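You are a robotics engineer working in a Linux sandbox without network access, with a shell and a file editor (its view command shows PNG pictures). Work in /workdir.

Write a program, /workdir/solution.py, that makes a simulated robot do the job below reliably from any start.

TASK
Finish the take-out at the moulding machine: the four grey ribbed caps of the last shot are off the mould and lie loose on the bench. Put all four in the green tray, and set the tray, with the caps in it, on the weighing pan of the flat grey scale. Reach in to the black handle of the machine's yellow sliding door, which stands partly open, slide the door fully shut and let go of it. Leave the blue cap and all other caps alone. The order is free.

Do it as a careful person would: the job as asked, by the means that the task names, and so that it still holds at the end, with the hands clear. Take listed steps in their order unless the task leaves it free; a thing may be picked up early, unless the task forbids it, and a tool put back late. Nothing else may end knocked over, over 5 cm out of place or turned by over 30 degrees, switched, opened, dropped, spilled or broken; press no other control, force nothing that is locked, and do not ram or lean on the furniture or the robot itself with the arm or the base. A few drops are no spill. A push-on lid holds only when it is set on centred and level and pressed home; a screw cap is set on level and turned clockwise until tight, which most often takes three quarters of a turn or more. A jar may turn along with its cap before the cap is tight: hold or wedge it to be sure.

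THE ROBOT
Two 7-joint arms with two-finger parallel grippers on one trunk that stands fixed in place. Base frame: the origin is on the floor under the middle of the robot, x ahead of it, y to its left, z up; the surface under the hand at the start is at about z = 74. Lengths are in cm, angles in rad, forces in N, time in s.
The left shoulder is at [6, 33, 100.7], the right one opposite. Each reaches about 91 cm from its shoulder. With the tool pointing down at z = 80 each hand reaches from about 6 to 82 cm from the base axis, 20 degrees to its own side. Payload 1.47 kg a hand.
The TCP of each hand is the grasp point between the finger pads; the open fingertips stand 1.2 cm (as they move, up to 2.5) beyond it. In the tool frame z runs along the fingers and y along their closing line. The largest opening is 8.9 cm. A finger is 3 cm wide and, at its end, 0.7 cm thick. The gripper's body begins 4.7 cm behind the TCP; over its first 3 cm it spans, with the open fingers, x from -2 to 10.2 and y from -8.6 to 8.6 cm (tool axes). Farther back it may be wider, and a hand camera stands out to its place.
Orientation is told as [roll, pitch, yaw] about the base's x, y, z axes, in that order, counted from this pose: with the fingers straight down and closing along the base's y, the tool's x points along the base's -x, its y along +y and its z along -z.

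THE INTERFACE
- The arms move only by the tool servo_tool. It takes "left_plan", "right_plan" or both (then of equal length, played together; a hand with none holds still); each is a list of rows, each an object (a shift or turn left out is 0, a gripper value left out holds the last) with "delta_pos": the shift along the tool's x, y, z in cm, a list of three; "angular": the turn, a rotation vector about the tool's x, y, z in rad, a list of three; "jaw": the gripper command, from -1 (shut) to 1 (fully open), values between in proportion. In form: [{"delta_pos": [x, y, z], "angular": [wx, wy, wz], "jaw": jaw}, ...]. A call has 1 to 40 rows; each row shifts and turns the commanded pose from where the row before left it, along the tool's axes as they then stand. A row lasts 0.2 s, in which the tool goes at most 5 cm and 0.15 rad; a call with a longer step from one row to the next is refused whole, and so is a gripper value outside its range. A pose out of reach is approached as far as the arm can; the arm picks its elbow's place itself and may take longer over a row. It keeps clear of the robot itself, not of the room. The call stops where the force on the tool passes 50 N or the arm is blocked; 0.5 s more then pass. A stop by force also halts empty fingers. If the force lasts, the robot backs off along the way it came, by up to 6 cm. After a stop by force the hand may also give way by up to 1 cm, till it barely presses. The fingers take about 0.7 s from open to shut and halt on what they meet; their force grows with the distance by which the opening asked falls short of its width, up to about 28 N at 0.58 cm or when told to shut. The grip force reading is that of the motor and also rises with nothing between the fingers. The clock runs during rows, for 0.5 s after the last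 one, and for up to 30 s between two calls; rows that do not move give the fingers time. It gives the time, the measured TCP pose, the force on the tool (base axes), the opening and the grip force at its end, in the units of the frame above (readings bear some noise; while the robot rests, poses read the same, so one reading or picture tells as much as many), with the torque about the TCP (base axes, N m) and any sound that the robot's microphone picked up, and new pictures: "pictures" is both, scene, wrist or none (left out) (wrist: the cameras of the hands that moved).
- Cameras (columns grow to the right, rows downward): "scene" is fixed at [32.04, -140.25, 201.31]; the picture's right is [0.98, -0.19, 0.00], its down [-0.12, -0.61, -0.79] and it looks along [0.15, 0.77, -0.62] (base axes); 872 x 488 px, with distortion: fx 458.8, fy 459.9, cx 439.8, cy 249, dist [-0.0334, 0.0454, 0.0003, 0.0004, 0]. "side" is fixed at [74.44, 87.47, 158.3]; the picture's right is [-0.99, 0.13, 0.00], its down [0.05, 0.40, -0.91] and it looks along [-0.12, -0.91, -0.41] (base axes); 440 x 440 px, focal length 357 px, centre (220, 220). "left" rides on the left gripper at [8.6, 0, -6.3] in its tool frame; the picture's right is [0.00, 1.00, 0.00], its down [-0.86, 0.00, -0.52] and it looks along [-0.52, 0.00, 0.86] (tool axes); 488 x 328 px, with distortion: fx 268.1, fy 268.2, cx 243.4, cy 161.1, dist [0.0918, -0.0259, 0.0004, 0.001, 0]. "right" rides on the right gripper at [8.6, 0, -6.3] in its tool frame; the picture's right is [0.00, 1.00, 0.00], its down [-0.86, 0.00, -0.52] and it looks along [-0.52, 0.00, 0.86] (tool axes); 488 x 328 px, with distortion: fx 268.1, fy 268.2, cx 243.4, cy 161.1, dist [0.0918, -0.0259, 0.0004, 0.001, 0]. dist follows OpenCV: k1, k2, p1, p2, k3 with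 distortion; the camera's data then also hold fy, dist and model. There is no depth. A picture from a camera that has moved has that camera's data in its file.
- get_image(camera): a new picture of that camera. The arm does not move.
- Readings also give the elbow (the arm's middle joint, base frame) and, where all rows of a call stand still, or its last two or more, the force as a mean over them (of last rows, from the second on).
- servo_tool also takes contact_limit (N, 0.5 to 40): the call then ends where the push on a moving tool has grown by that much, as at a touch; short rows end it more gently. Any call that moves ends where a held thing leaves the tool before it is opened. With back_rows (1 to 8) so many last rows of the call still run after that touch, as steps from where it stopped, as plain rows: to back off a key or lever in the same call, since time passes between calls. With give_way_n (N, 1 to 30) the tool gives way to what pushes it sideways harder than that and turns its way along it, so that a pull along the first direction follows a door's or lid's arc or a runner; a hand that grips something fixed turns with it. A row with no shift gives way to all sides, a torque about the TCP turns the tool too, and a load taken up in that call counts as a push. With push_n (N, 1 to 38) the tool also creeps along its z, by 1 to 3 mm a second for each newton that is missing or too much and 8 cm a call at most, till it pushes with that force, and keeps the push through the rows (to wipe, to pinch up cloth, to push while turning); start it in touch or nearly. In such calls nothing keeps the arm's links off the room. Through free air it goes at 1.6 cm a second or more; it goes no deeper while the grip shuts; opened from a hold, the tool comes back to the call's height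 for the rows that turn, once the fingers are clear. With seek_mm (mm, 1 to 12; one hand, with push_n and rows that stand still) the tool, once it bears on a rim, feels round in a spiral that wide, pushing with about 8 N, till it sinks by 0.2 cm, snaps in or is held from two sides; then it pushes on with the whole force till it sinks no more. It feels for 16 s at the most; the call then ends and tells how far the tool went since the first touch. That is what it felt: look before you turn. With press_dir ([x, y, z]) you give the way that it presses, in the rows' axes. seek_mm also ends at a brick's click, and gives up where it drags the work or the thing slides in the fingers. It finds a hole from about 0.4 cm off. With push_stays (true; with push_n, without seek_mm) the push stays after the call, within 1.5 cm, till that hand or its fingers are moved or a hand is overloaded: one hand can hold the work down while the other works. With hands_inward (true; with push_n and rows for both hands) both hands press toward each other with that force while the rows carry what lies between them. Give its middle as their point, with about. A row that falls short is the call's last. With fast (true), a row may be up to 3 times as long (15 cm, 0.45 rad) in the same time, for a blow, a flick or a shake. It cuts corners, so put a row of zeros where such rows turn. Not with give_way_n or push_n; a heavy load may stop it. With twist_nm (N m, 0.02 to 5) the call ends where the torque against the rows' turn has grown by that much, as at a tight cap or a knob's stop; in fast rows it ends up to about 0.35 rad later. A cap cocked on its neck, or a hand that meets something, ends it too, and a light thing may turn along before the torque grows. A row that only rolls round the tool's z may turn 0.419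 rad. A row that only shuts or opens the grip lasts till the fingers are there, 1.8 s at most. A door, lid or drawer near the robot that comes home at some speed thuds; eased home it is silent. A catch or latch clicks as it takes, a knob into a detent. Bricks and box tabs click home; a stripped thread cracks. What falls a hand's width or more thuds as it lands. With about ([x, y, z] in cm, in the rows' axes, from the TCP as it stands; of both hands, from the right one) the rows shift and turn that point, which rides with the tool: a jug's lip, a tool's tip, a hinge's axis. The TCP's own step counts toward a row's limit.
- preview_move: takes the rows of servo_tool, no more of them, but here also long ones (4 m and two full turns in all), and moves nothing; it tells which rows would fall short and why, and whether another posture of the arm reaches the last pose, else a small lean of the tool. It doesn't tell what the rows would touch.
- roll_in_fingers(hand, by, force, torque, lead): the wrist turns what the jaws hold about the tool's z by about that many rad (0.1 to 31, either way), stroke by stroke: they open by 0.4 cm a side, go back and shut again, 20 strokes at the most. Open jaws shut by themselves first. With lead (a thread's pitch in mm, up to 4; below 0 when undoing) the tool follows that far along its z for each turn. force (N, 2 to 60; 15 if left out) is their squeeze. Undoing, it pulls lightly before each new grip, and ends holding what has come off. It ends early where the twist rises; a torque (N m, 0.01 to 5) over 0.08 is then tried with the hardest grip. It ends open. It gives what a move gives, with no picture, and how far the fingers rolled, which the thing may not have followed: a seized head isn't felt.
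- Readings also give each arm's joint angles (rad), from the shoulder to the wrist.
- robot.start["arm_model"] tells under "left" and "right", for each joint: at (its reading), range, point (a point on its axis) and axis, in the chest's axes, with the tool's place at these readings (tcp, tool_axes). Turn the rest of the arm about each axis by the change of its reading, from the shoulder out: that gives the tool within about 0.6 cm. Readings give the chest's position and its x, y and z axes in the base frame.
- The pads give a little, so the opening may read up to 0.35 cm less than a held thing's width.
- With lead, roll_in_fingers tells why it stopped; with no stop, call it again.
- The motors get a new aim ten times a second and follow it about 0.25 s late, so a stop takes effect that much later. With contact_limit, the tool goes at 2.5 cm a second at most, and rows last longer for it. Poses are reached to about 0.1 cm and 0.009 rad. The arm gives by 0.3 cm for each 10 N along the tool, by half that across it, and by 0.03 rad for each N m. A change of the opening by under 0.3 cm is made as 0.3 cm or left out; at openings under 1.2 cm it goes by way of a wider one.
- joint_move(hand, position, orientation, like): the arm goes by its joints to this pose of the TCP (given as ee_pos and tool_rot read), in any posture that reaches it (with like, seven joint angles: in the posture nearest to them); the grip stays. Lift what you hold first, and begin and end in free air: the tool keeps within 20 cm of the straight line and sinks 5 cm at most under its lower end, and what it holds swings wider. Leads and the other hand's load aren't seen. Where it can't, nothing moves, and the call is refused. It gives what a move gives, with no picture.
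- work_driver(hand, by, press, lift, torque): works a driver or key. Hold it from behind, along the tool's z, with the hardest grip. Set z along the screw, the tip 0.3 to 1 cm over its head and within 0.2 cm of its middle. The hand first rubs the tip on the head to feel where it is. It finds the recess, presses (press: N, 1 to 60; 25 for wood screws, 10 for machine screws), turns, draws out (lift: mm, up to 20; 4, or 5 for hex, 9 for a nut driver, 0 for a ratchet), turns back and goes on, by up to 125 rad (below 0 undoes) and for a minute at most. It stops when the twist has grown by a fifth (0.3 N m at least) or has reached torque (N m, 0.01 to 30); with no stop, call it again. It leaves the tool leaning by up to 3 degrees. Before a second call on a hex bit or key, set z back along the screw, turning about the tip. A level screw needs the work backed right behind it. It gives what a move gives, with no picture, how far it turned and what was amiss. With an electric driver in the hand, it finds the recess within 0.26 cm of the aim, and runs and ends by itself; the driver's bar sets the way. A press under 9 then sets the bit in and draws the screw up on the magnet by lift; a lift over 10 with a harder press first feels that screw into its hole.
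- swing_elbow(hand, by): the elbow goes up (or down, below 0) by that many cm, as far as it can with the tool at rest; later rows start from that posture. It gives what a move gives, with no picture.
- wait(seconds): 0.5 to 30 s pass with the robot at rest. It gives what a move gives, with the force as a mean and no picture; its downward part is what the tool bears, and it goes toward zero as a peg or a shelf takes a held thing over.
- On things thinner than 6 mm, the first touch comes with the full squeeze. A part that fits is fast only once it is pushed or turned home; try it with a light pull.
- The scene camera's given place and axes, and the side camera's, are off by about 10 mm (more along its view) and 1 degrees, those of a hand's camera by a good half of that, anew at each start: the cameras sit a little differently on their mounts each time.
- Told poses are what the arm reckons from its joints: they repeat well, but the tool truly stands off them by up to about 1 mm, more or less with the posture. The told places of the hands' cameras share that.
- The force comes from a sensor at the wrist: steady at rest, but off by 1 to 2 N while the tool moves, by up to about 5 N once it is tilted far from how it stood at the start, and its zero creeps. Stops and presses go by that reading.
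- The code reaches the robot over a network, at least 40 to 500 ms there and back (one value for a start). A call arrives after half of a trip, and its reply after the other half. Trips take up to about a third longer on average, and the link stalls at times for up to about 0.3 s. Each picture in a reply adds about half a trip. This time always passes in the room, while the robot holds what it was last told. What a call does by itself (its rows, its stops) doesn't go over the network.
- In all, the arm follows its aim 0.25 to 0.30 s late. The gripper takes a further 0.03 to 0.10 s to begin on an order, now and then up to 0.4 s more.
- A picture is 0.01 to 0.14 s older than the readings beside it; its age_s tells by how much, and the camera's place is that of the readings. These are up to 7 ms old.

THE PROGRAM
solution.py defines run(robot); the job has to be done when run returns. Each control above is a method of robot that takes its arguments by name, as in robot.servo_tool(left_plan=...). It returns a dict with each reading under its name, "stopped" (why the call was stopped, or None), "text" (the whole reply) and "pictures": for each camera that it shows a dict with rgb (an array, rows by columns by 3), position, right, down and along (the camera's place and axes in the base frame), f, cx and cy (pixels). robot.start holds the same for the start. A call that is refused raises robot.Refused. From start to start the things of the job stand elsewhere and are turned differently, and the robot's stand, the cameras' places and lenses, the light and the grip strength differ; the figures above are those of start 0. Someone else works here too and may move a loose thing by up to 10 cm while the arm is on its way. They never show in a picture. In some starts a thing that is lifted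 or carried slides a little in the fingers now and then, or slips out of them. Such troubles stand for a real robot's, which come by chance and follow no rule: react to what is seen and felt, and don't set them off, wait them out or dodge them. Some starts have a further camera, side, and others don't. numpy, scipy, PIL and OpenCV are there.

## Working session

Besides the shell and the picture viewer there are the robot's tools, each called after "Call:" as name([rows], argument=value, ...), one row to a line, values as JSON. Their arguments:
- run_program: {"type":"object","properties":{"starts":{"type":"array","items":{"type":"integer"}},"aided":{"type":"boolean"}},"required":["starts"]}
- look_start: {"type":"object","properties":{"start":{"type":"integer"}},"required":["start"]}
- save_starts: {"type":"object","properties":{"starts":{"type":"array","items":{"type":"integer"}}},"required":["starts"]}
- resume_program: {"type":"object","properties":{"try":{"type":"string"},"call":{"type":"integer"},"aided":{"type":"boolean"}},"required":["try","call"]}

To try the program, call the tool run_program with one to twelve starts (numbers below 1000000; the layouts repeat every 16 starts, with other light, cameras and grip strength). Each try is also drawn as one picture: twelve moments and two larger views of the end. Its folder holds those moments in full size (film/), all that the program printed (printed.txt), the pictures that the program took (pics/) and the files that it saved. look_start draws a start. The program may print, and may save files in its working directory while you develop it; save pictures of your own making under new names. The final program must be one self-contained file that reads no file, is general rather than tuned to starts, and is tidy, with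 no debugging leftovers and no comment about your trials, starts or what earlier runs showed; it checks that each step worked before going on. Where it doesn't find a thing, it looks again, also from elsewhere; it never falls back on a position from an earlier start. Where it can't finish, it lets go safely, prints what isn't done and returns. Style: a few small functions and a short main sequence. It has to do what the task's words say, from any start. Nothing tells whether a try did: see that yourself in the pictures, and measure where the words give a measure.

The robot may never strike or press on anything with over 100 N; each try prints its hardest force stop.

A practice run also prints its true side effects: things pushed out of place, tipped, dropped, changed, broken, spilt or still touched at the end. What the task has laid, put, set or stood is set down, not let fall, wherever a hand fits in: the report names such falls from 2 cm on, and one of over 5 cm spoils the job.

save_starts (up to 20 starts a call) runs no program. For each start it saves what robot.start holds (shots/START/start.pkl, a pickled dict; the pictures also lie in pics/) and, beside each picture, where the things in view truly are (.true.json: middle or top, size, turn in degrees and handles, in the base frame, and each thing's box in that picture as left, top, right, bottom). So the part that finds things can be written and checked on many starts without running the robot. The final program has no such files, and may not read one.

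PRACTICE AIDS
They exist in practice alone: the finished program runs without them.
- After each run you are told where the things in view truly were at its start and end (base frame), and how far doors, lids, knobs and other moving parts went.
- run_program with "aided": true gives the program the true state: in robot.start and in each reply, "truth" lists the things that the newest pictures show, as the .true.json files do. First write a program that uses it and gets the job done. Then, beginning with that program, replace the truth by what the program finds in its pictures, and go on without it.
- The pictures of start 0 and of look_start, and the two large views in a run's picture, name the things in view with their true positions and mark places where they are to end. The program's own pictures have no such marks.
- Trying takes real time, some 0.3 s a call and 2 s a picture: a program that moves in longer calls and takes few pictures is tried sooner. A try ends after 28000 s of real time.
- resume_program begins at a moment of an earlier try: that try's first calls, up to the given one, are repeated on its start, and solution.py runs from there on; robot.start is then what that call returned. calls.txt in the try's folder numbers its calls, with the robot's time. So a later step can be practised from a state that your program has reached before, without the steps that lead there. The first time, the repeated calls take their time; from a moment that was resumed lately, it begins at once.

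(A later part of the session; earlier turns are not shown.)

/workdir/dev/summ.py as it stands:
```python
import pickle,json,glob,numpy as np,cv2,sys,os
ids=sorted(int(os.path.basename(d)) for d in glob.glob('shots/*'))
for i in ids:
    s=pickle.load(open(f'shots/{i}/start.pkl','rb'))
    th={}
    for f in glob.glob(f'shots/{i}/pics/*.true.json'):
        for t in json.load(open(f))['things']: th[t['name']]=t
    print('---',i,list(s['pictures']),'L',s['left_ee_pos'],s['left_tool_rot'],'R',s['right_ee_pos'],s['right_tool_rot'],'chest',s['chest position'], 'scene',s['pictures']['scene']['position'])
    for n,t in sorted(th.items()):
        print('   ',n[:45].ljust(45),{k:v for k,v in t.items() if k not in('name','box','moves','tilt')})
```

```bash
cd /workdir; ls -R runs/003_start0 | head -70; grep -v '^left_\|^chest' runs/003_start0/printed.txt | cut -c1-700 | head -90; cat runs/003_start0/calls.txt | cut -c1-200; python3 dev/summ.py | grep -v '^    mould' | cut -c1-170 | tail -64 | grep -v '^---' | awk 'NR%3==2' 
```

```text
runs/003_start0:
calls.txt
film
film.png
log.pkl
pics
printed.txt
solution.py

runs/003_start0/film:
00_0s.png
01_6s.png
02_6s.png
03_11s.png
04_18s.png
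05_18s.png
06_24s.png
07_24s.png
08_26s.png
09_28s.png
10_28s.png
11_30s.png

runs/003_start0/pics:
000_left.json
000_left.png
000_right.json
000_right.png
000_scene.json
000_scene.png
000_side.json
000_side.png
001_right.json
001_right.png
002_right.json
002_right.png
003_right.json
003_right.png
005_right.json
005_right.png
010_right.json
010_right.png
012_right.json
012_right.png
013_right.json
013_right.png
014_right.json
014_right.png
018_right.json
018_right.png
020_right.json
020_right.png
020_scene.json
020_scene.png
021_right.json
021_right.png
021_scene.json
021_scene.png
022_right.json
022_right.png
['Refused', 'start']
{'moulded cap from the upper near mould core': {'name': 'moulded cap from the upper near mould core', 'centre': [21.4, -24.4, 75.3], 'size': [5.8, 5.8, 2.6], 'yaw': -103.0, 'tilt': 0, 'foot_top_z': [74.0, 76.6]}, 'green cap tray': {'name': 'green cap tray', 'centre': [65.3, -9.1, 75.7], 'size': [29.0, 21.0, 3.5], 'yaw': 171.0, 'tilt': 0, 'foot_top_z': [74.0, 77.5]}, 'moulded cap from the upper far mould core': {'name': 'moulded cap from the upper far mould core', 'centre': [33.0, -46.6, 75.3], 'size': [5.8, 5.8, 2.6], 'yaw': -151.0, 'tilt': 0, 'foot_top_z': [74.0, 76.6]}, 'moulded cap from the lower near mould core': {'name': 'moulded cap from the lower near mould core', 'centre': [39.1, -23
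go [ 40 -40 115] -> [ 39.96 -40.03 114.94] [0.0, 0.005, 0.0] None [1.056, -0.698, -0.768, 1.871, -0.473, 1.792, -2.833] [0.0, -0.1, 0.4] 8.88 2.3 3.5
clock: 2.3
right_ee_pos: [39.96, -40.03, 114.94]
right_tool_rot: [0.0, 0.005, 0.0]
right_ft_force: [0.0, -0.1, 0.4]
right_moment: [0.01, -0.01, 0.0]
right_gripper_width: 8.88
right_grip_force: 0.0
right_joint angles: [1.056, -0.698, -0.768, 1.871, -0.473, 1.792, -2.833]
right_elbow: [1.31, -48.7, 125.57]
right joints allow a turn about the tool's z of: [6.283, -1.047]
dict_keys(['stopped', 'text', 'clock', 'left_ee_pos', 'left_tool_rot', 'left_ft_force', 'left_moment', 'left_gripper_width', 'left_grip_force', 'left_joint angles', 'left_elbow', 'right_ee_pos', 'right_tool_rot', 'right_ft_force', 'right_moment', 'right_gripper_width', 'right_grip_force', 'right_joint angles', 'right_elbow', "right joints allow a turn about the tool's z of", 'chest position', 'chest axes', 'truth', 'pictures'])
go [ 45 -40 115] -> [ 45.   -39.93 115.14] [-0.002, 0.497, -0.004] None [2.114, -0.534, -1.751, 1.176, -0.422, 2.306, -2.892] [0.0, -0.2, 0.1] 8.88 4.1 2.6
go [ 38.  -46.6  90. ] -> [ 38.15 -46.63  89.96] [-0.002, 0.002, 0.0] None [1.033, -1.134, -1.19, 2.475, -1.012, 1.449, -2.726] [-0.5, -0.7, 0.4] 8.88 6.1 2.5
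go [ 33.  -46.6  83. ] -> [ 32.99 -46.5   82.95] [0.007, -0.002, 0.0] None [0.843, -1.218, -1.318, 2.702, -1.187, 1.353, -2.735] [-0.3, -0.2, 0.1] 8.88 7.3 2.4
{'stopped': None, 'text': "right hand would fall short: row 4, 5 (row 4: the arm would meet the robot's body; short by 1.3 cm and 0.0 rad; no clear posture reaches the last pose from here; it does with the tool turned by [-0.524, 0.0, 0.0] rad about the base axes)", 'right hand would fall short': "row 4, 5 (row 4: the arm would meet the robot's body; short by 1.3 cm and 0.0 rad; no clear posture reaches the last pose from here; it does with the tool turned by [-0.524, 0.0, 0.0] rad about the base axes)", 'truth': [{'name': 'moulded cap from the upper near mould core', 'centre': [21.4, -24.4, 75.3], 'size': [5.8, 5.8, 2.6], 'yaw': -103.0, 'tilt': 0, 'foot_top_z': [74.0, 76.6]}, {'name': 'gree
{'stopped': None, 'text': 'right hand would fall short: row 5, 6, 7, 8, 9, 10, 11 (row 5: joint 2, 7 at its end (1 is at the shoulder); short by 1.3 cm and 0.105 rad; another posture of the arm reaches the last pose)', 'right hand would fall short': 'row 5, 6, 7, 8, 9, 10, 11 (row 5: joint 2, 7 at its end (1 is at the shoulder); short by 1.3 cm and 0.105 rad; another posture of the arm reaches the last pose)', 'truth': [{'name': 'moulded cap from the upper near mould core', 'centre': [21.4, -24.4, 75.3], 'size': [5.8, 5.8, 2.6], 'yaw': -103.0, 'tilt': 0, 'foot_top_z': [74.0, 76.6]}, {'name': 'green cap tray', 'centre': [65.3, -9.1, 75.7], 'size': [29.0, 21.0, 3.5], 'yaw': 171.0, 'tilt': 0, '
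{'stopped': None, 'text': "right hand would fall short: row 9, 10, 11 (row 9: the arm would meet the robot's body; short by 1.9 cm and 0.14 rad; no clear posture reaches the last pose from here; it does with the tool turned by [-0.017, 0.262, 0.0] rad about the base axes)", 'right hand would fall short': "row 9, 10, 11 (row 9: the arm would meet the robot's body; short by 1.9 cm and 0.14 rad; no clear posture reaches the last pose from here; it does with the tool turned by [-0.017, 0.262, 0.0] rad about the base axes)", 'truth': [{'name': 'moulded cap from the upper near mould core', 'centre': [21.4, -24.4, 75.3], 'size': [5.8, 5.8, 2.6], 'yaw': -103.0, 'tilt': 0, 'foot_top_z': [74.0, 76.6]}
{'stopped': None, 'text': 'right hand would fall short: row 12, 13, 14, 15, 16 (row 12: the arm is stretched; short by 4.3 cm and 0.0 rad; no clear posture reaches the last pose from here)', 'right hand would fall short': 'row 12, 13, 14, 15, 16 (row 12: the arm is stretched; short by 4.3 cm and 0.0 rad; no clear posture reaches the last pose from here)', 'truth': [{'name': 'moulded cap from the upper near mould core', 'centre': [21.4, -24.4, 75.3], 'size': [5.8, 5.8, 2.6], 'yaw': -103.0, 'tilt': 0, 'foot_top_z': [74.0, 76.6]}, {'name': 'green cap tray', 'centre': [65.3, -9.1, 75.7], 'size': [29.0, 21.0, 3.5], 'yaw': 171.0, 'tilt': 0, 'foot_top_z': [74.0, 77.5]}, {'name': 'moulded cap from t
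go [ 33.  -46.6  76.6] -> [ 32.98 -46.68  76.55] [-0.002, -0.004, 0.002] None [0.909, -1.194, -1.567, 2.721, -1.41, 1.227, -2.683] [0.2, 0.0, 0.2] 8.88 11.4 3.6
go [ 33.  -46.7  76.6] -> [ 32.97 -46.68  76.58] [-0.002, -0.004, 0.002] None [0.908, -1.194, -1.566, 2.721, -1.41, 1.227, -2.683] [0.1, 0.0, 0.2] 5.76 13.4 3.6
clock: 13.4
right_ee_pos: [32.97, -46.68, 76.58]
right_tool_rot: [-0.002, -0.004, 0.002]
right_ft_force: [0.1, 0.0, 0.2]
right_mean force: [0.18, -0.02, 0.34]
right_moment: [0.0, 0.01, 0.01]
right_gripper_width: 5.76
right_grip_force: 27.9
right_joint angles: [0.908, -1.194, -1.566, 2.721, -1.41, 1.227, -2.683]
right_elbow: [-6.6, -57.69, 111.51]
right joints allow a turn about the tool's z of: [6.283, -0.349]
go [ 33.  -46.6  82. ] -> [ 33.04 -46.63  82.04] [-0.002, -0.005, 0.002] None [0.848, -1.208, -1.349, 2.709, -1.222, 1.328, -2.728] [0.1, 0.2, -0.2] 5.76 14.6 2.9
clock: 14.6
right_ee_pos: [33.04, -46.63, 82.04]
right_tool_rot: [-0.002, -0.005, 0.002]
right_ft_force: [0.1, 0.2, -0.2]
right_moment: [-0.03, 0.01, 0.0]
right_gripper_width: 5.76
right_grip_force: 28.3
right_joint angles: [0.848, -1.208, -1.349, 2.709, -1.222, 1.328, -2.728]
right_elbow: [-7.99, -56.61, 112.2]
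right joints allow a turn about the tool's z of: [6.283, -0.349]
go [ 33.  -46.6  74. ] -> [ 33.05 -46.57  76.53] [-0.002, -0.004, 0.002] stopped in row 2 (right hand): the force on the tool changed by as much as was asked; the commanded pose now lies on the row's line, as far along as the tool got [0.913, -1.187, -1.569, 2.721, -1.41, 1.22, -2.679] [0.1, -0.1, 0.0] 5.76 17.9 6.2
clock: 17.9
right_ee_pos: [33.05, -46.57, 76.53]
right_tool_rot: [-0.002, -0.004, 0.002]
right_ft_force: [0.1, -0.1, 0.0]
right_moment: [0.01, 0.01, 0.0]
right_gripper_width: 5.76
right_grip_force: 27.8
right_joint angles: [0.913, -1.187, -1.569, 2.721, -1.41, 1.22, -2.679]
right_elbow: [-6.4, -57.71, 111.71]
right joints allow a turn about the tool's z of: [6.283, -0.349]
stopped in row 2 (right hand): the force on the tool changed by as much as was asked; the commanded pose now lies on the row's line, as far along as the tool got
go [ 33.  -46.6  76.5] -> [ 33.04 -46.58  76.53] [-0.002, -0.004, 0.002] None [0.913, -1.187, -1.569, 2.721, -1.41, 1.22, -2.679] [0.3, -0.2, 0.2] 8.88 19.4 2.1
clock: 19.4
right_ee_pos: [33.04, -46.58, 76.53]
right_tool_rot: [-0.002, -0.004, 0.002]
right_ft_force: [0.3, -0.2, 0.2]
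right_mean force: [0.19, -0.03, 0.1]
right_moment: [0.02, 0.05, 0.0]
right_gripper_width: 8.88
right_grip_force: 0.0
right_joint angles: [0.913, -1.187, -1.569, 2.721, -1.41, 1.22, -2.679]
right_elbow: [-6.49, -57.71, 111.68]
right joints allow a turn about the tool's z of: [6.283, -0.349]
go [ 35 -40 110] -> [ 34.96 -39.98 109.94] [-0.002, -0.005, 0.0] None [1.056, -0.993, -0.691, 2.152, -0.586, 1.808, -2.669] [0.3, -0.4, -0.1] 8.88 21.7 3.1
go [ 55 -30 115] -> [ 55.02 -29.98 114.98] [-0.003, -1.092, 0.002] None [1.101, -0.871, -0.826, 2.428, -1.567, 0.651, -1.99] [0.8, -0.3, 0.3] 8.88 24.0 3.9
go [ 70 -27 117] -> [ 69.99 -27.05 117.06] [2.511, -1.571, -2.515] None [1.754, -0.731, -1.395, 2.066, -2.637, 0.689, -1.166] [0.8, 0.3, 0.1] 8.88 26.5 4.8
go [ 80 -25 117] -> [ 79.94 -24.86 117.06] [3.048, -1.571, -3.04] None [2.227, -0.824, -1.733, 1.651, -2.646, 0.62, -1.269] [1.0, 0.3, 0.2] 8.88 28.0 3.0
go [ 76 -42 117] -> [ 75.97 -41.9  116.98] [2.765, -1.571, -2.759] None [1.81, -0.901, -1.611, 1.703, -2.82, 0.333, -1.211] [1.8, 0.5, 0.0] 8.88 29.7 3.0
1 2.3 s servo_tool
2 4.1 s servo_tool
3 6.1 s servo_tool
4 7.3 s servo_tool
5 7.6 s preview_move
6 7.8 s preview_move
7 7.9 s preview_move
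8 8.1 s preview_move
9 11.4 s servo_tool
10 13.4 s servo_tool
11 14.6 s servo_tool
12 17.9 s servo_tool
13 19.4 s servo_tool
14 21.7 s servo_tool
15 24.0 s servo_tool
16 26.5 s servo_tool
17 28.0 s servo_tool
18 29.7 s servo_tool
    green cap tray                                {'centre': [65.3, -9.1, 75.7], 'size': [29.0, 21.0, 3.5], 'yaw': 171.0, 'foot_top_z': [74.0, 77.5]}
    green cap tray                                {'centre': [50.7, 42.2, 75.7], 'size': [29.0, 21.0, 3.5], 'yaw': 71.0, 'foot_top_z': [74.0, 77.5]}
    green cap tray                                {'centre': [49.0, -15.0, 75.7], 'size': [29.0, 21.0, 3.5], 'yaw': -90.0, 'foot_top_z': [74.0, 77.5]}
    green cap tray                                {'centre': [45.1, -14.4, 75.7], 'size': [29.0, 21.0, 3.5], 'yaw': 178.0, 'foot_top_z': [74.0, 77.5]}
    green cap tray                                {'centre': [54.8, -2.2, 75.7], 'size': [29.0, 21.0, 3.5], 'yaw': -52.0, 'foot_top_z': [74.0, 77.5]}
    green cap tray                                {'centre': [49.0, -15.0, 75.7], 'size': [29.0, 21.0, 3.5], 'yaw': -90.0, 'foot_top_z': [74.0, 77.5]}
    green cap tray                                {'centre': [49.0, 35.0, 75.7], 'size': [29.0, 21.0, 3.5], 'yaw': -90.0, 'foot_top_z': [74.0, 77.5]}
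    green cap tray                                {'centre': [63.8, -0.3, 75.7], 'size': [29.0, 21.0, 3.5], 'yaw': -53.0, 'foot_top_z': [74.0, 77.5]}
    green cap tray                                {'centre': [51.4, 40.2, 75.7], 'size': [29.0, 21.0, 3.5], 'yaw': -105.0, 'foot_top_z': [74.0, 77.5]}
    green cap tray                                {'centre': [51.2, 32.8, 75.7], 'size': [29.0, 21.0, 3.5], 'yaw': -97.0, 'foot_top_z': [74.0, 77.5]}
    green cap tray                                {'centre': [47.9, -5.6, 75.7], 'size': [29.0, 21.0, 3.5], 'yaw': 93.0, 'foot_top_z': [74.0, 77.5]}
    green cap tray                                {'centre': [52.8, 45.1, 75.7], 'size': [29.0, 21.0, 3.5], 'yaw': -88.0, 'foot_top_z': [74.0, 77.5]}
    green cap tray                                {'centre': [54.8, -2.2, 75.7], 'size': [29.0, 21.0, 3.5], 'yaw': -52.0, 'foot_top_z': [74.0, 77.5]}
    green cap tray                                {'centre': [49.0, -15.0, 75.7], 'size': [29.0, 21.0, 3.5], 'yaw': -90.0, 'foot_top_z': [74.0, 77.5]}
    green cap tray                                {'centre': [49.4, -15.3, 75.7], 'size': [29.0, 21.0, 3.5], 'yaw': 75.0, 'foot_top_z': [74.0, 77.5]}
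    green cap tray                                {'centre': [44.2, 34.5, 75.7], 'size': [29.0, 21.0, 3.5], 'yaw': -75.0, 'foot_top_z': [74.0, 77.5]}
```

```bash
cd /workdir; python3 - <<'E'
import cv2,numpy as np,glob
fs=sorted(glob.glob('runs/003_start0/pics/*_right.png'))[1:]
ims=[cv2.imread(f) for f in fs]
print(fs)
cv2.imwrite('dev/z1.png',cv2.resize(np.vstack([np.hstack(ims[j:j+3]) for j in range(0,12,3)]),None,fx=1.3,fy=1.3,interpolation=cv2.INTER_CUBIC))
E
python3 dev/summ.py | grep -- '^---' | tail -16 | cut -c1-200; grep -o "{'name': '[a-z -]*button[^}]*}" runs/003_start0/printed.txt | sort -u; python3 -c "
import pickle
l=pickle.load(open('runs/003_start0/log.pkl','rb'))
for t in l[-2]['truth']+l[-1]['truth']: print(t)
" | sort -u | cut -c1-250
```

```text
['runs/003_start0/pics/001_right.png', 'runs/003_start0/pics/002_right.png', 'runs/003_start0/pics/003_right.png', 'runs/003_start0/pics/005_right.png', 'runs/003_start0/pics/010_right.png', 'runs/003_start0/pics/012_right.png', 'runs/003_start0/pics/013_right.png', 'runs/003_start0/pics/014_right.png', 'runs/003_start0/pics/018_right.png', 'runs/003_start0/pics/020_right.png', 'runs/003_start0/pics/021_right.png', 'runs/003_start0/pics/022_right.png']
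--- 16 ['scene', 'right', 'left', 'side'] L [32.68, 33.02, 122.95] [0.0, 0.0, 0.0] R [18.04, -26.48, 133.2] [0.002, -0.002, 0.0] chest [-0.01, -0.0, 100.7] scene [ 69.1  -83.62 207.39]
--- 17 ['scene', 'right', 'left', 'side'] L [19.15, 25.66, 133.14] [0.002, 0.0, 0.0] R [32.68, -32.99, 122.95] [0.0, 0.0, 0.0] chest [-0.01, 0.0, 100.7] scene [ 47.72 135.96 177.56]
--- 18 ['scene', 'right', 'left', 'side'] L [43.34, 33.0, 122.97] [-0.004, 0.002, -0.003] R [19.98, -25.03, 133.16] [0.0, 0.0, 0.0] chest [0.01, 0.01, 100.71] scene [ 79.32 -90.7  195.13]
--- 19 ['scene', 'right', 'left', 'side'] L [43.36, 33.02, 122.96] [0.0, 0.0, 0.0] R [19.11, -25.73, 133.17] [0.0, 0.0, 0.0] chest [-0.01, 0.02, 100.69] scene [ 76.37  86.35 168.94]
--- 1004 ['scene', 'right', 'left', 'side'] L [43.38, 32.96, 122.92] [0.002, 0.0, 0.0] R [22.34, -23.05, 133.17] [-0.002, 0.0, -0.002] chest [0.01, -0.0, 100.7] scene [  48.89 -114.25  183.84]
--- 1005 ['scene', 'right', 'left', 'side'] L [32.69, 32.97, 122.9] [0.0, 0.004, 0.0] R [19.62, -25.33, 133.19] [0.0, 0.0, -0.002] chest [0.0, 0.0, 100.7] scene [  57.12 -102.41  188.01]
--- 2006 ['scene', 'right', 'left', 'side'] L [23.26, 22.03, 133.19] [0.0, 0.0, -0.002] R [32.69, -32.98, 122.94] [-0.002, 0.0, 0.0] chest [0.01, -0.01, 100.72] scene [ 73.55 131.3  180.4 ]
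--- 2007 ['scene', 'right', 'left', 'side'] L [32.72, 33.0, 122.95] [0.0, 0.0, 0.0] R [22.41, -22.91, 133.22] [0.002, -0.002, -0.002] chest [-0.0, -0.02, 100.7] scene [ 69.15  76.43 185.11]
--- 30008 ['scene', 'right', 'left', 'side'] L [21.18, 24.08, 133.19] [0.0, 0.0, 0.0] R [32.71, -33.02, 122.97] [0.0, -0.002, 0.0] chest [0.01, 0.01, 100.67] scene [ 85.88 119.56 191.22]
--- 30009 ['scene', 'right', 'left', 'side'] L [18.53, 26.11, 133.16] [0.001, 0.002, 0.0] R [32.62, -33.02, 122.94] [0.004, 0.004, 0.002] chest [0.01, 0.01, 100.72] scene [ 87.03 -65.72 193.84]
--- 400010 ['scene', 'right', 'left', 'side'] L [32.7, 32.95, 122.92] [0.0, 0.002, 0.0] R [21.04, -24.23, 133.23] [0.002, -0.002, -0.002] chest [0.0, 0.01, 100.7] scene [ 31.77 -85.65 203.99]
--- 400011 ['scene', 'right', 'left', 'side'] L [23.47, 21.7, 133.25] [-0.004, -0.002, -0.002] R [32.76, -33.06, 122.93] [0.002, -0.002, -0.002] chest [0.0, 0.01, 100.71] scene [ 91.49 -72.04 183.12]
--- 555564 ['scene', 'right', 'left', 'side'] L [32.68, 33.02, 122.92] [0.0, 0.0, 0.002] R [18.37, -26.25, 133.23] [0.0, 0.0, -0.002] chest [0.0, 0.01, 100.71] scene [ 68.95  96.5  208.07]
--- 555565 ['scene', 'right', 'left', 'side'] L [32.68, 32.98, 122.93] [0.0, 0.0, 0.0] R [19.59, -25.34, 133.2] [0.0, 0.0, 0.0] chest [0.0, 0.0, 100.71] scene [  71.36 -110.25  228.14]
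--- 999998 ['scene', 'right', 'left', 'side'] L [32.73, 32.96, 122.93] [-0.002, 0.0, -0.002] R [21.44, -23.79, 133.27] [0.002, -0.003, -0.001] chest [-0.01, 0.01, 100.73] scene [  59.11 -111.54  175.5
--- 999999 ['scene', 'right', 'left', 'side'] L [19.28, 25.62, 133.18] [0.0, 0.0, 0.002] R [32.75, -32.98, 122.91] [0.0, 0.0, 0.002] chest [-0.0, 0.01, 100.7] scene [ 54.28 134.46 179.54]
{'name': 'bench scale tare button', 'centre': [42.4, -62.5, 75.9], 'handles': [[42.4, -62.5, 76.1]], 'moves': 'slides', 'axis': [0.0, 0.0, -1.0], 'now': -0.0, 'shut_open': [0.0, 0.2]}
{'name': 'bench scale pan', 'top': [52.8, -57.0, 75.8], 'size': [14.6, 14.0], 'yaw': -90.0}
{'name': 'cycle start key', 'centre': [94.8, -56.4, 124.5], 'handles': [[94.7, -56.4, 124.5]], 'moves': 'slides', 'axis': [1.0, 0.0, 0.0], 'now': -0.0, 'shut_open': [0.0, 0.2]}
{'name': 'cycle stop key', 'centre': [94.8, -60.7, 124.5], 'handles': [[94.7, -60.7, 124.5]], 'moves': 'slides', 'axis': [1.0, 0.0, 0.0], 'now': -0.0, 'shut_open': [0.0, 0.2]}
{'name': 'emergency stop button', 'centre': [93.1, -59.6, 121.0], 'handles': [[92.9, -59.6, 121.0]], 'moves': 'slides', 'axis': [1.0, 0.0, 0.0], 'now': 0.0, 'shut_open': [0.0, 0.6]}
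{'name': 'green cap tray', 'centre': [65.3, -9.1, 75.7], 'size': [29.0, 21.0, 3.5], 'yaw': 171.0, 'tilt': 0, 'foot_top_z': [74.0, 77.5]}
{'name': 'lube key', 'centre': [94.8, -56.4, 132.7], 'handles': [[94.7, -56.4, 132.7]], 'moves': 'slides', 'axis': [1.0, 0.0, 0.0], 'now': -0.0, 'shut_open': [0.0, 0.2]}
{'name': 'manual mode key', 'centre': [94.8, -58.5, 126.6], 'handles': [[94.7, -58.5, 126.6]], 'moves': 'slides', 'axis': [1.0, 0.0, 0.0], 'now': -0.0, 'shut_open': [0.0, 0.2]}
{'name': 'mould close key', 'centre': [94.8, -58.5, 128.6], 'handles': [[94.7, -58.5, 128.6]], 'moves': 'slides', 'axis': [1.0, 0.0, 0.0], 'now': -0.0, 'shut_open': [0.0, 0.2]}
{'name': 'mould open key', 'centre': [94.8, -56.4, 128.6], 'handles': [[94.7, -56.4, 128.6]], 'moves': 'slides', 'axis': [1.0, 0.0, 0.0], 'now': -0.0, 'shut_open': [0.0, 0.2]}
{'name': 'moulded cap from the lower far mould core', 'centre': [26.8, -63.6, 75.3], 'size': [5.8, 5.8, 2.6], 'yaw': -29.0, 'tilt': 0, 'foot_top_z': [74.0, 76.6]}
{'name': 'moulded cap from the lower near mould core', 'centre': [39.1, -23.7, 75.3], 'size': [5.8, 5.8, 2.6], 'yaw': 122.0, 'tilt': 0, 'foot_top_z': [74.0, 76.6]}
{'name': 'moulded cap from the upper far mould core', 'centre': [33.1, -46.6, 75.3], 'size': [5.8, 5.8, 2.6], 'yaw': -151.0, 'tilt': 0, 'foot_top_z': [74.0, 76.6]}
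{'name': 'moulded cap from the upper near mould core', 'centre': [21.4, -24.4, 75.3], 'size': [5.8, 5.8, 2.6], 'yaw': -103.0, 'tilt': 0, 'foot_top_z': [74.0, 76.6]}
{'name': 'nozzle in key', 'centre': [94.8, -56.4, 130.6], 'handles': [[94.7, -56.4, 130.6]], 'moves': 'slides', 'axis': [1.0, 0.0, 0.0], 'now': -0.0, 'shut_open': [0.0, 0.2]}
{'name': 'power off button', 'centre': [94.5, -57.1, 112.6], 'handles': [[94.2, -57.1, 112.6]], 'moves': 'slides', 'axis': [1.0, 0.0, 0.0], 'now': -0.0, 'shut_open': [0.0, 0.3]}
{'name': 'power on button', 'centre': [94.5, -61.7, 112.6], 'handles': [[94.2, -61.7, 112.6]], 'moves': 'slides', 'axis': [1.0, 0.0, 0.0], 'now': -0.0, 'shut_open': [0.0, 0.3]}
{'name': 'semi-auto key', 'centre': [94.8, -56.4, 126.6], 'handles': [[94.7, -56.4, 126.6]], 'moves': 'slides', 'axis': [1.0, 0.0, 0.0], 'now': -0.0, 'shut_open': [0.0, 0.2]}
{'name': 'yellow safety door', 'centre': [95.6, 23.6, 151.0], 'handles': [[90.3, -24.1, 122.2]], 'moves': 'slides', 'axis': [0.0, 1.0, 0.0], 'now': 20.0, 'shut_open': [0.0, 82.0]}
```

View /workdir/dev/z1.png

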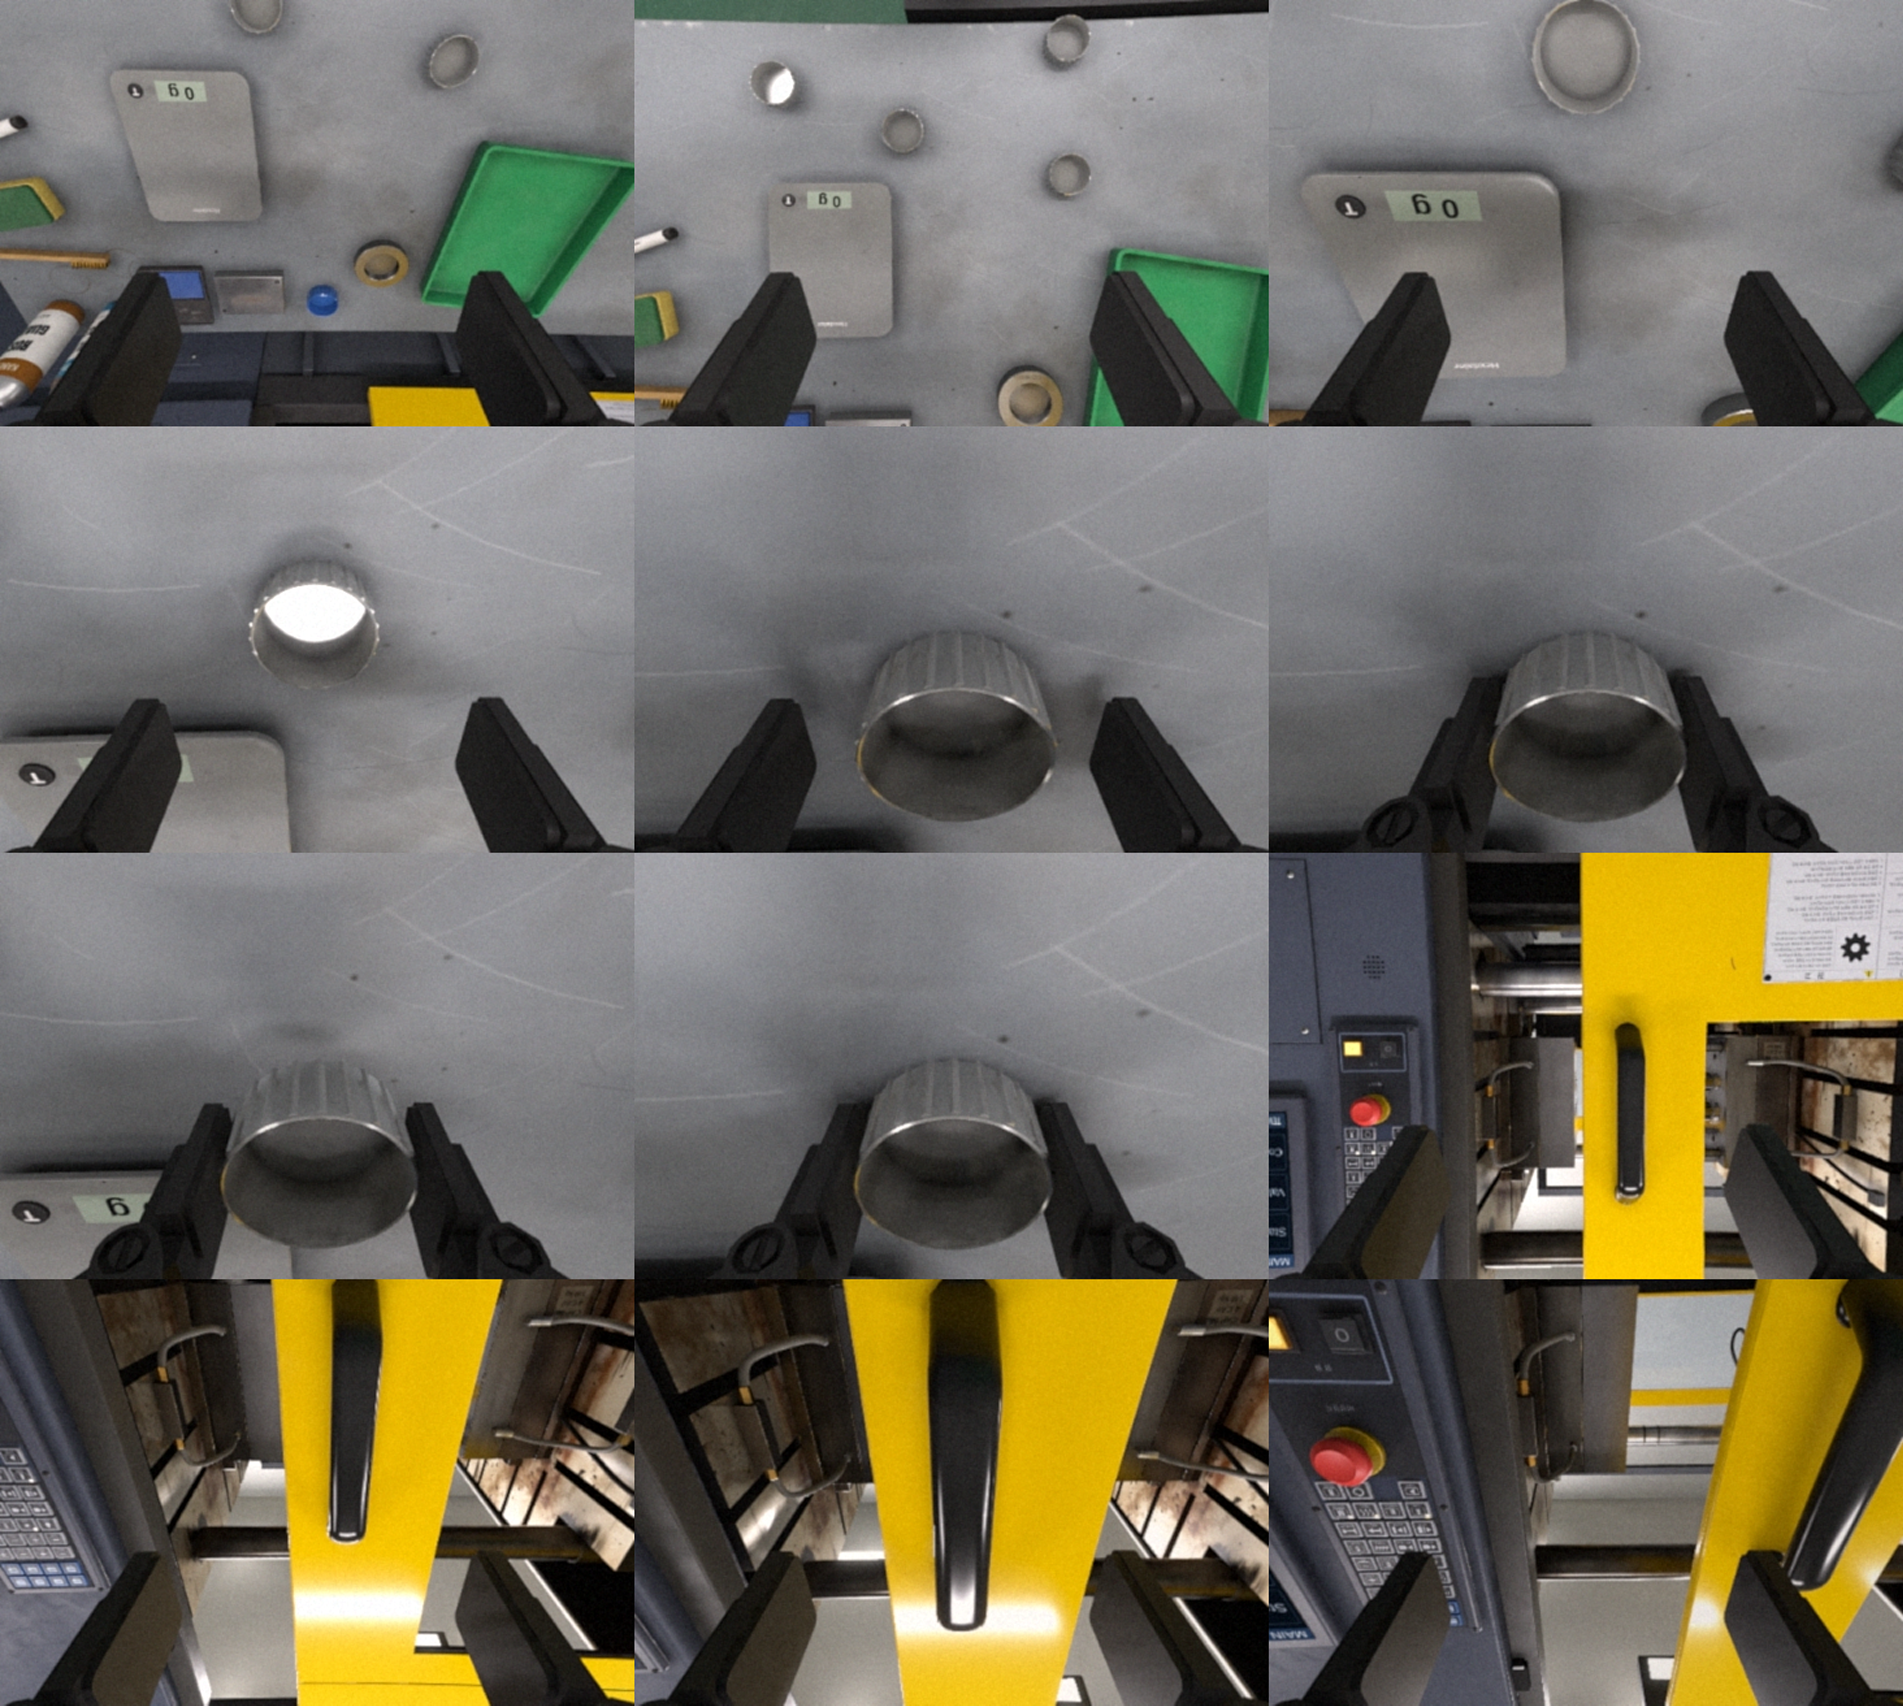

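```bash
cd /workdir; cat > dev/base.py <<'E'
import numpy as np, pickle, time
from scipy.spatial.transform import Rotation as Rot
R0=np.diag([-1.,1,-1])
def rot(rpy): return Rot.from_euler('xyz',rpy).as_matrix()@R0
def seg(p0,Ra,p,R,step=4.5,turn=.14,jaw=None):
    w=Rot.from_matrix(Ra.T@R).as_rotvec(); d=np.array(p)-p0
    n=int(max(1,np.ceil(np.linalg.norm(d)/step),np.ceil(np.linalg.norm(w)/turn)))
    out=[]
    for i in range(n):
        Ri=Ra@Rot.from_rotvec(w*i/n).as_matrix()
        r={'delta_pos':(Ri.T@d/n).tolist(),'angular':(w/n).tolist()}
        if jaw is not None: r['jaw']=jaw
        out.append(r)
    return out
class B:
    def __init__(s,robot,hand): s.r=robot; s.h=hand; s.o=robot.start; s.log=[]
    @property
    def p(s): return np.array(s.o[s.h+'_ee_pos'])
    @property
    def R(s): return rot(s.o[s.h+'_tool_rot'])
    def go(s,p,R,pic='none',jaw=None,step=4.5,**k):
        t=time.time()
        s.o=s.r.servo_tool(**{s.h+'_plan':seg(s.p,s.R,p,R,step,jaw=jaw)},pictures=pic,**k)
        o=s.o
        print('go',np.round(p,1),'->',s.p,o[s.h+'_tool_rot'],(o['stopped'] or '')[:70],o[s.h+'_joint angles'],'F',o[s.h+'_ft_force'],'M',o[s.h+'_moment'],o[s.h+'_gripper_width'],o['clock'],round(time.time()-t,1),o.get('sound',''))
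        s.log.append(s.o)
        return s.o
E
cp dev/base.py solution.py; cat >> solution.py <<'E'
def run(robot):
    b=B(robot,'right')
    b.go([42,-33,100],rot([0,0,-1.3]))
    b.go([42,-33,100],rot([0,0,-2.6]))
    res={}
    for x,y in [(21,-44),(21,-33),(21,-27),(21,-18),(25,-33),(18,-33),(21,10),(40,-75),(70,5)]:
        t=time.time()
        print('pos',x,y)
        for lean in (-.5,-.25,0,.25,.5):
            line=''
            for yaw in np.arange(0,-5.6,-np.pi/6):
                R=rot([0,lean,yaw]); h=np.array([x,y,86.])
                rows=seg(b.p,b.R,h,R,30,1)+seg(h,R,[x,y,76.3],R,30,1)
                o=robot.preview_move(right_plan=rows)
                f=o.get('right hand would fall short')
                res[x,y,lean,yaw]=o['text']
                line+=' ok ' if f is None else (' '+('B' if 'body' in f else 'J' if 'joint' in f else 'S' if 'stretched' in f else '?')+('+' if 'another posture' in f else '-')+' ')
            print('%5.2f'%lean,line)
        print(time.time()-t)
    pickle.dump(res,open('res.pkl','wb'))
E
```

```text
(no output)
```

Call:
run_program(starts=[0], aided=true)

```text
start 0: the program ran to its end; ended at 91 s after 497 calls; force stops 0; side effects: none; picture: runs/004_start0/film.png
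truly, at the start (base frame, cm): moulded cap from the upper near mould core middle [21.4, -24.4, 75.3], turned -103.0 degrees; green cap tray middle [65.3, -9.1, 75.7], turned 171.0 degrees; moulded cap from the upper far mould core middle [33.0, -46.6, 75.3], turned -151.0 degrees; moulded cap from the lower near mould core middle [39.1, -23.7, 75.3], turned 122.0 degrees; moulded cap from the lower far mould core middle [26.8, -63.6, 75.3], turned -29.0 degrees; bench scale pan top [52.8, -57.0, 75.8], turned -90.0 degrees; yellow safety door middle [95.6, 23.6, 151.0], slid to 20.0 (shut 0.0, open 82.0)
truly, at the end (base frame, cm): moulded cap from the upper near mould core middle [21.4, -24.4, 75.3], turned -103.0 degrees; green cap tray middle [65.3, -9.1, 75.7], turned 171.0 degrees; moulded cap from the upper far mould core middle [33.0, -46.6, 75.3], turned -151.0 degrees; moulded cap from the lower near mould core middle [39.1, -23.7, 75.3], turned 122.0 degrees; moulded cap from the lower far mould core middle [26.8, -63.6, 75.3], turned -29.0 degrees; bench scale pan top [52.8, -57.0, 75.8], turned -90.0 degrees; yellow safety door middle [95.6, 23.6, 151.0], slid to 20.0 (shut 0.0, open 82.0); bench scale middle [51.0, -57.0, 74.9], turned -90.0 degrees; bench scale tare button middle [42.4, -62.5, 75.9], slid to -0.0 (shut 0.0, open 0.2); cup gauge middle [71.5, -29.0, 75.0], turned -90.0 degrees
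truly, parts that move: yellow safety door slides from 0 (shut) to 820 (open) mm: 200 at the start, 200 to 200 on the way, 200 at the end; bench scale tare button slides from 0 (shut) to 2 (open) mm: -0 at the start, -0 to -0 on the way, -0 at the end
 ok 
-0.25  J+  J-  J+  J+  ok  ok  ok  ok  ok  ok  ok 
 0.00  ok  ok  ok  ok  ok  ok  ok  ok  ok  ok  ok 
 0.25  ok  ok  ok  ok  ok  B+  J+  J+  J+  J+  ok 
 0.50  ok  ok  ok  ok  ok  ok  J+  J-  J-  J+  ok 
32.193334102630615
pos 21 -33
-0.50  J-  J-  J-  B+  ok  ok  ok  ok  ok  B+  B- 
-0.25  B-  J-  J-  B-  ok  ok  ok  ok  ok  B-  B+ 
 0.00  B-  B-  J+  B-  J+  J+  J+  J+  J+  B-  J+ 
 0.25  B-  ok  ok  B-  J+  J-  J-  J-  J-  B-  ok 
 0.50  ok  ok  ok  B+  J-  J-  J-  J-  J-  B+  ok 
38.464484214782715
pos 21 -27
-0.50  J-  J+  ok  ok  ok  ok  ok  ok  ok  B+  J- 
-0.25  J-  J+  J+  ok  ok  ok  ok  ok  ok  J+  J+ 
 0.00  B-  J+  J+  J+  J+  J+  J+  J+  J+  J+  J+ 
 0.25  ok  ok  ok  J+  J+  J-  J-  J+  J+  ok  ok 
 0.50  ok  ok  ok  J+  J-  J-  J-  J-  ok  ok  ok 
35.436875104904175
pos 21 -18
-0.50  J-  ok  ok  ok  ok  ok  ok  ok  ok  J+  J- 
-0.25  B+  ok  ok  ok  ok  ok  ok  ok  ok  B-  J+ 
 0.00  ok  ok  ok  ok  ok  ok  ok  ok  ok  ok  ok 
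 0.25  ok  ok  ok  B+  J+  J+  B+  ok  ok  ok  ok 
 0.50  ok  ok  ok  J+  B-  J-  J+  ok  ok  ok  ok 
31.31889271736145
pos 25 -33
-0.50  J-  J-  J+  ok  ok  ok  ok  ok  ok  ok  J+ 
-0.25  J-  J+  J+  ok  ok  ok  ok  ok  ok  ok  J+ 
 0.00  ok  ok  ok  ok  ok  ok  ok  ok  ok  ok  ok 
 0.25  ok  ok  ok  ok  J+  J+  J+  J+  J+  ok  ok 
 0.50  ok  ok  ok  ok  J+  J-  J-  J-  J+  ok  ok 
34.58553743362427
pos 18 -33
-0.50  J-  B-  B-  B-  B-  ok  ok  ok  B-  B-  B- 
-0.25  B-  J-  B-  B-  B-  ok  ok  ok  B-  B-  B- 
 0.00  B-  B-  B-  B-  B-  B-  B-  B-  B-  B-  B- 
 0.25  B-  B-  B-  B-  J-  J-  J-  J-  J-  B-  B- 
 0.50  B-  B-  B-  B-  J-  J-  J-  J-  B-  B-  B- 
44.10357117652893
pos 21 10
-0.50  ok  ok  ok  ok  ok  ok  ok  ok  ok  ok  ok 
-0.25  ok  ok  ok  ok  ok  ok  ok  ok  ok  ok  ok 
 0.00  ok  ok  ok  ok  ok  ok  ok  ok  ok  ok  ok 
 0.25  ok  ok  ok  ok  ok  ok  ok  ok  ok  ok  ok 
 0.50  ok  ok  ok  ok  ok  ok  ok  ok  ok  ok  ok 
20.73973250389099
pos 40 -75
-0.50  J+  ok  ok  ok  ok  ok  ok  ok  ok  ok  ok 
-0.25  J+  ok  ok  ok  ok  ok  ok  ok  ok  ok  ok 
 0.00  J+  ok  ok  ok  ok  ok  ok  ok  ok  ok  ok 
 0.25  J+  ok  ok  ok  ok  ok  ok  ok  ok  ok  ok 
 0.50  J+  ok  ok  ok  ok  ok  ok  ok  ok  ok  ok 
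23.619787454605103
pos 70 5
-0.50  ok  ok  S-  S-  S-  S-  S-  S-  S-  ok  ok 
-0.25  ok  ok  S-  S-  S-  S-  S-  S-  S-  ok  ok 
 0.00  S-  S-  S-  S-  S-  S-  S-  S-  S-  S-  S- 
 0.25  S-  S-  S-  ok  ok  ok  ok  ok  S-  S-  S- 
 0.50  S-  S-  S-  ok  ok  ok  ok  ok  S-  S-  S- 
38.74713587760925
```

```bash
cd /workdir; cp dev/base.py solution.py; cat >> solution.py <<'E'
def J(w): return w/8.9*2-1
def tr(b,name):
    for t in b.o['truth']:
        if name in t['name']: print('     TRUTH',t)
def run(robot):
    b=B(robot,'right')
    R=rot([0,0,-1.57])
    b.go([40,-68,100],R)
    for w in (8.9,7.5,5.8,3,0):
        b.go([35,-68,77.5],R,jaw=J(w))
        b.go([35,-68,74],R,step=.3,contact_limit=3)
        print('   opening',w,'tip beyond',b.p[2]-74)
    b.go([35,-68,85],R,jaw=J(3.5))
    # tray at 49,-15 yaw -90: near wall at x=38.7
    b.go([38.7,-15,85],R,'wrist')
    b.go([38.7,-15,79],R,'wrist')
    b.go([38.7,-15,75],R,step=.4,contact_limit=3)
    b.go([38.7,-15,77.2],R)
    b.go(b.p,R,'wrist',jaw=-1)
    tr(b,'tray')
    b.go([38.7,-15,81.2],R,'both',step=.8)
    tr(b,'tray')
    b.go([44.8,-47,81.2],R,'both',step=2)
    tr(b,'tray')
    b.go([44.8,-47,77],R,'wrist',step=.25,contact_limit=5)
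    tr(b,'tray')
    b.go(b.p,b.R,jaw=J(3))
    b.go([44.8,-47,90],R,'both')
    tr(b,'tray');tr(b,'scale')
    b.go([45,-30,110],rot([0,0,0]))
    R=rot([0,-1.57,0])
    b.go([70,-14.1,119],R,jaw=J(7))
    b.go([85,-14.1,119],R,'wrist')
    b.go([90.3,-14.1,119],R,'wrist',step=.5,contact_limit=5)
    b.go(b.p,R,'wrist',jaw=-1)
    for y in (-15,-17,-22,-28,-31,-33):
        b.go([90.3,y,119],R,step=.8,contact_limit=35); tr(b,'door')
    b.go([90.3,-36,119],R,'both',step=.3,contact_limit=25); tr(b,'door'); print(b.o['text'])
    b.go(b.p,b.R,jaw=J(6))
    b.go([75,b.p[1],119],R,'both'); tr(b,'door')
    b.go([55,b.p[1],119],rot([0,-1.03,0]),'both'); tr(b,'door')
    pickle.dump(b.log,open('log.pkl','wb'))
E
```

```text
(no output)
```

Call:
run_program(starts=[2], aided=true)

```text
start 2: the program crashed; ended at 38 s after 20 calls; force stops 0; side effects: green cap tray was let fall 4 cm into its place; picture: runs/005_start2/film.png
truly, at the start (base frame, cm): moulded cap from the upper near mould core middle [33.2, -16.1, 75.3], turned 78.0 degrees; green cap tray middle [49.0, -15.0, 75.7], turned -90.0 degrees; moulded cap from the upper far mould core middle [21.0, -21.1, 75.3], turned -145.0 degrees; moulded cap from the lower near mould core middle [33.9, -36.8, 75.3], turned -90.0 degrees; moulded cap from the lower far mould core middle [21.1, -43.9, 75.3], turned 121.0 degrees; bench scale pan top [52.8, -47.0, 75.8], turned -90.0 degrees; yellow safety door middle [95.6, 33.6, 151.0], slid to 20.0 (shut 0.0, open 82.0)
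truly, at the end (base frame, cm): moulded cap from the upper near mould core middle [32.2, -15.5, 75.3], turned 68.0 degrees; green cap tray middle [49.8, -19.9, 75.7], turned -89.0 degrees; moulded cap from the upper far mould core middle [21.0, -21.1, 75.3], turned -145.0 degrees; moulded cap from the lower near mould core middle [33.9, -36.8, 75.3], turned -90.0 degrees; moulded cap from the lower far mould core middle [21.1, -43.9, 75.3], turned 121.0 degrees; bench scale pan top [52.8, -47.0, 75.8], turned -90.0 degrees; yellow safety door middle [95.6, 33.6, 151.0], slid to 20.0 (shut 0.0, open 82.0); bench scale middle [51.0, -47.0, 74.9], turned -90.0 degrees; bench scale tare button middle [42.4, -52.5, 75.9], slid to -0.0 (shut 0.0, open 0.2); cup gauge middle [71.5, -19.0, 75.0], turned -90.0 degrees; ribbed cap middle [80.0, -29.0, 75.3], turned -90.0 degrees; spare wear plate middle [78.0, -42.0, 75.1], turned -90.0 degrees
truly, parts that move: yellow safety door slides from 0 (shut) to 820 (open) mm: 200 at the start, 200 to 200 on the way, 200 at the end; bench scale tare button slides from 0 (shut) to 2 (open) mm: -0 at the start, -0 to -0 on the way, -0 at the end; right bench drawer slides from 0 (shut) to 360 (open) mm: 0 at the start, 0 to 0 on the way, 0 at the end; mould release spray button slides from 0 (shut) to 3 (open) mm: -0 at the start, -0 to -0 on the way, -0 at the end
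 -14.93  78.98] [-0.002, 0.002, -1.569]  [1.48, 0.063, -0.962, 2.597, 0.11, 0.513, -1.148] F [0.0, -0.1, -0.3] M [0.02, 0.0, 0.01] 3.48 28.9 4.2 
go [ 38.7 -15.   75. ] -> [ 38.67 -14.94  78.28] [-0.002, 0.002, -1.571] stopped in row 4 (right hand): the force on the tool changed by as muc [1.531, 0.11, -1.0, 2.595, 0.202, 0.496, -1.216] F [-0.1, -0.2, 0.3] M [0.0, 0.0, 0.01] 3.48 30.6 2.9 
go [ 38.7 -15.   77.2] -> [ 38.69 -14.99  77.21] [0.002, -0.002, -1.571]  [1.496, 0.164, -0.948, 2.595, 0.295, 0.466, -1.283] F [0.1, 0.0, -0.3] M [0.0, 0.0, -0.01] 3.48 31.7 1.7 
go [ 38.7 -15.   77.2] -> [ 38.66 -15.    77.21] [0.002, -0.002, -1.569]  [1.496, 0.162, -0.949, 2.597, 0.293, 0.464, -1.281] F [0.0, 0.5, -0.3] M [-0.21, -0.02, 0.04] 0.28 33.3 3.9 
     TRUTH {'name': 'green cap tray', 'centre': [49.0, -15.0, 75.8], 'size': [29.0, 21.0, 3.5], 'yaw': -90.0, 'tilt': 0, 'foot_top_z': [74.0, 77.5]}
go [ 38.7 -15.   81.2] -> [ 38.68 -14.97  81.18] [-0.002, -0.002, -1.569]  [1.546, -0.058, -1.051, 2.583, -0.091, 0.592, -1.0] F [0.0, -0.1, -2.0] M [0.01, 0.19, 0.0] 0.28 35.2 6.3 
     TRUTH {'name': 'green cap tray', 'centre': [49.0, -15.0, 79.6], 'size': [29.0, 21.0, 3.5], 'yaw': -90.0, 'tilt': 1, 'foot_top_z': [77.7, 81.5]}
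go [ 44.8 -47.   81.2] -> [ 40.55 -24.4   81.17] [0.0, 0.002, -1.567] stopped in row 6 (right hand): the held thing left the tool; the comma [1.339, -0.182, -1.129, 2.639, -0.288, 0.599, -1.119] F [-0.1, 0.3, -0.1] M [-0.05, -0.02, 0.0] 0.0 37.1 5.8 
     TRUTH {'name': 'green cap tray', 'centre': [49.8, -19.9, 75.7], 'size': [29.0, 21.0, 3.5], 'yaw': -89.0, 'tilt': 0, 'foot_top_z': [74.0, 77.5]}
Traceback (most recent call last):
  File "solution.py", line 52, in run
    b.go([44.8,-47,77],R,'wrist',step=.25,contact_limit=5)
    ~~~~^^^^^^^^^^^^^^^^^^^^^^^^^^^^^^^^^^^^^^^^^^^^^^^^^^
  File "solution.py", line 23, in go
    s.o=s.r.servo_tool(**{s.h+'_plan':seg(s.p,s.R,p,R,step,jaw=jaw)},pictures=pic,**k)
        ~~~~~~~~~~~~~~^^^^^^^^^^^^^^^^^^^^^^^^^^^^^^^^^^^^^^^^^^^^^^^^^^^^^^^^^^^^^^^^
Refused: the rows must be a list of 1 to 40 entries
```

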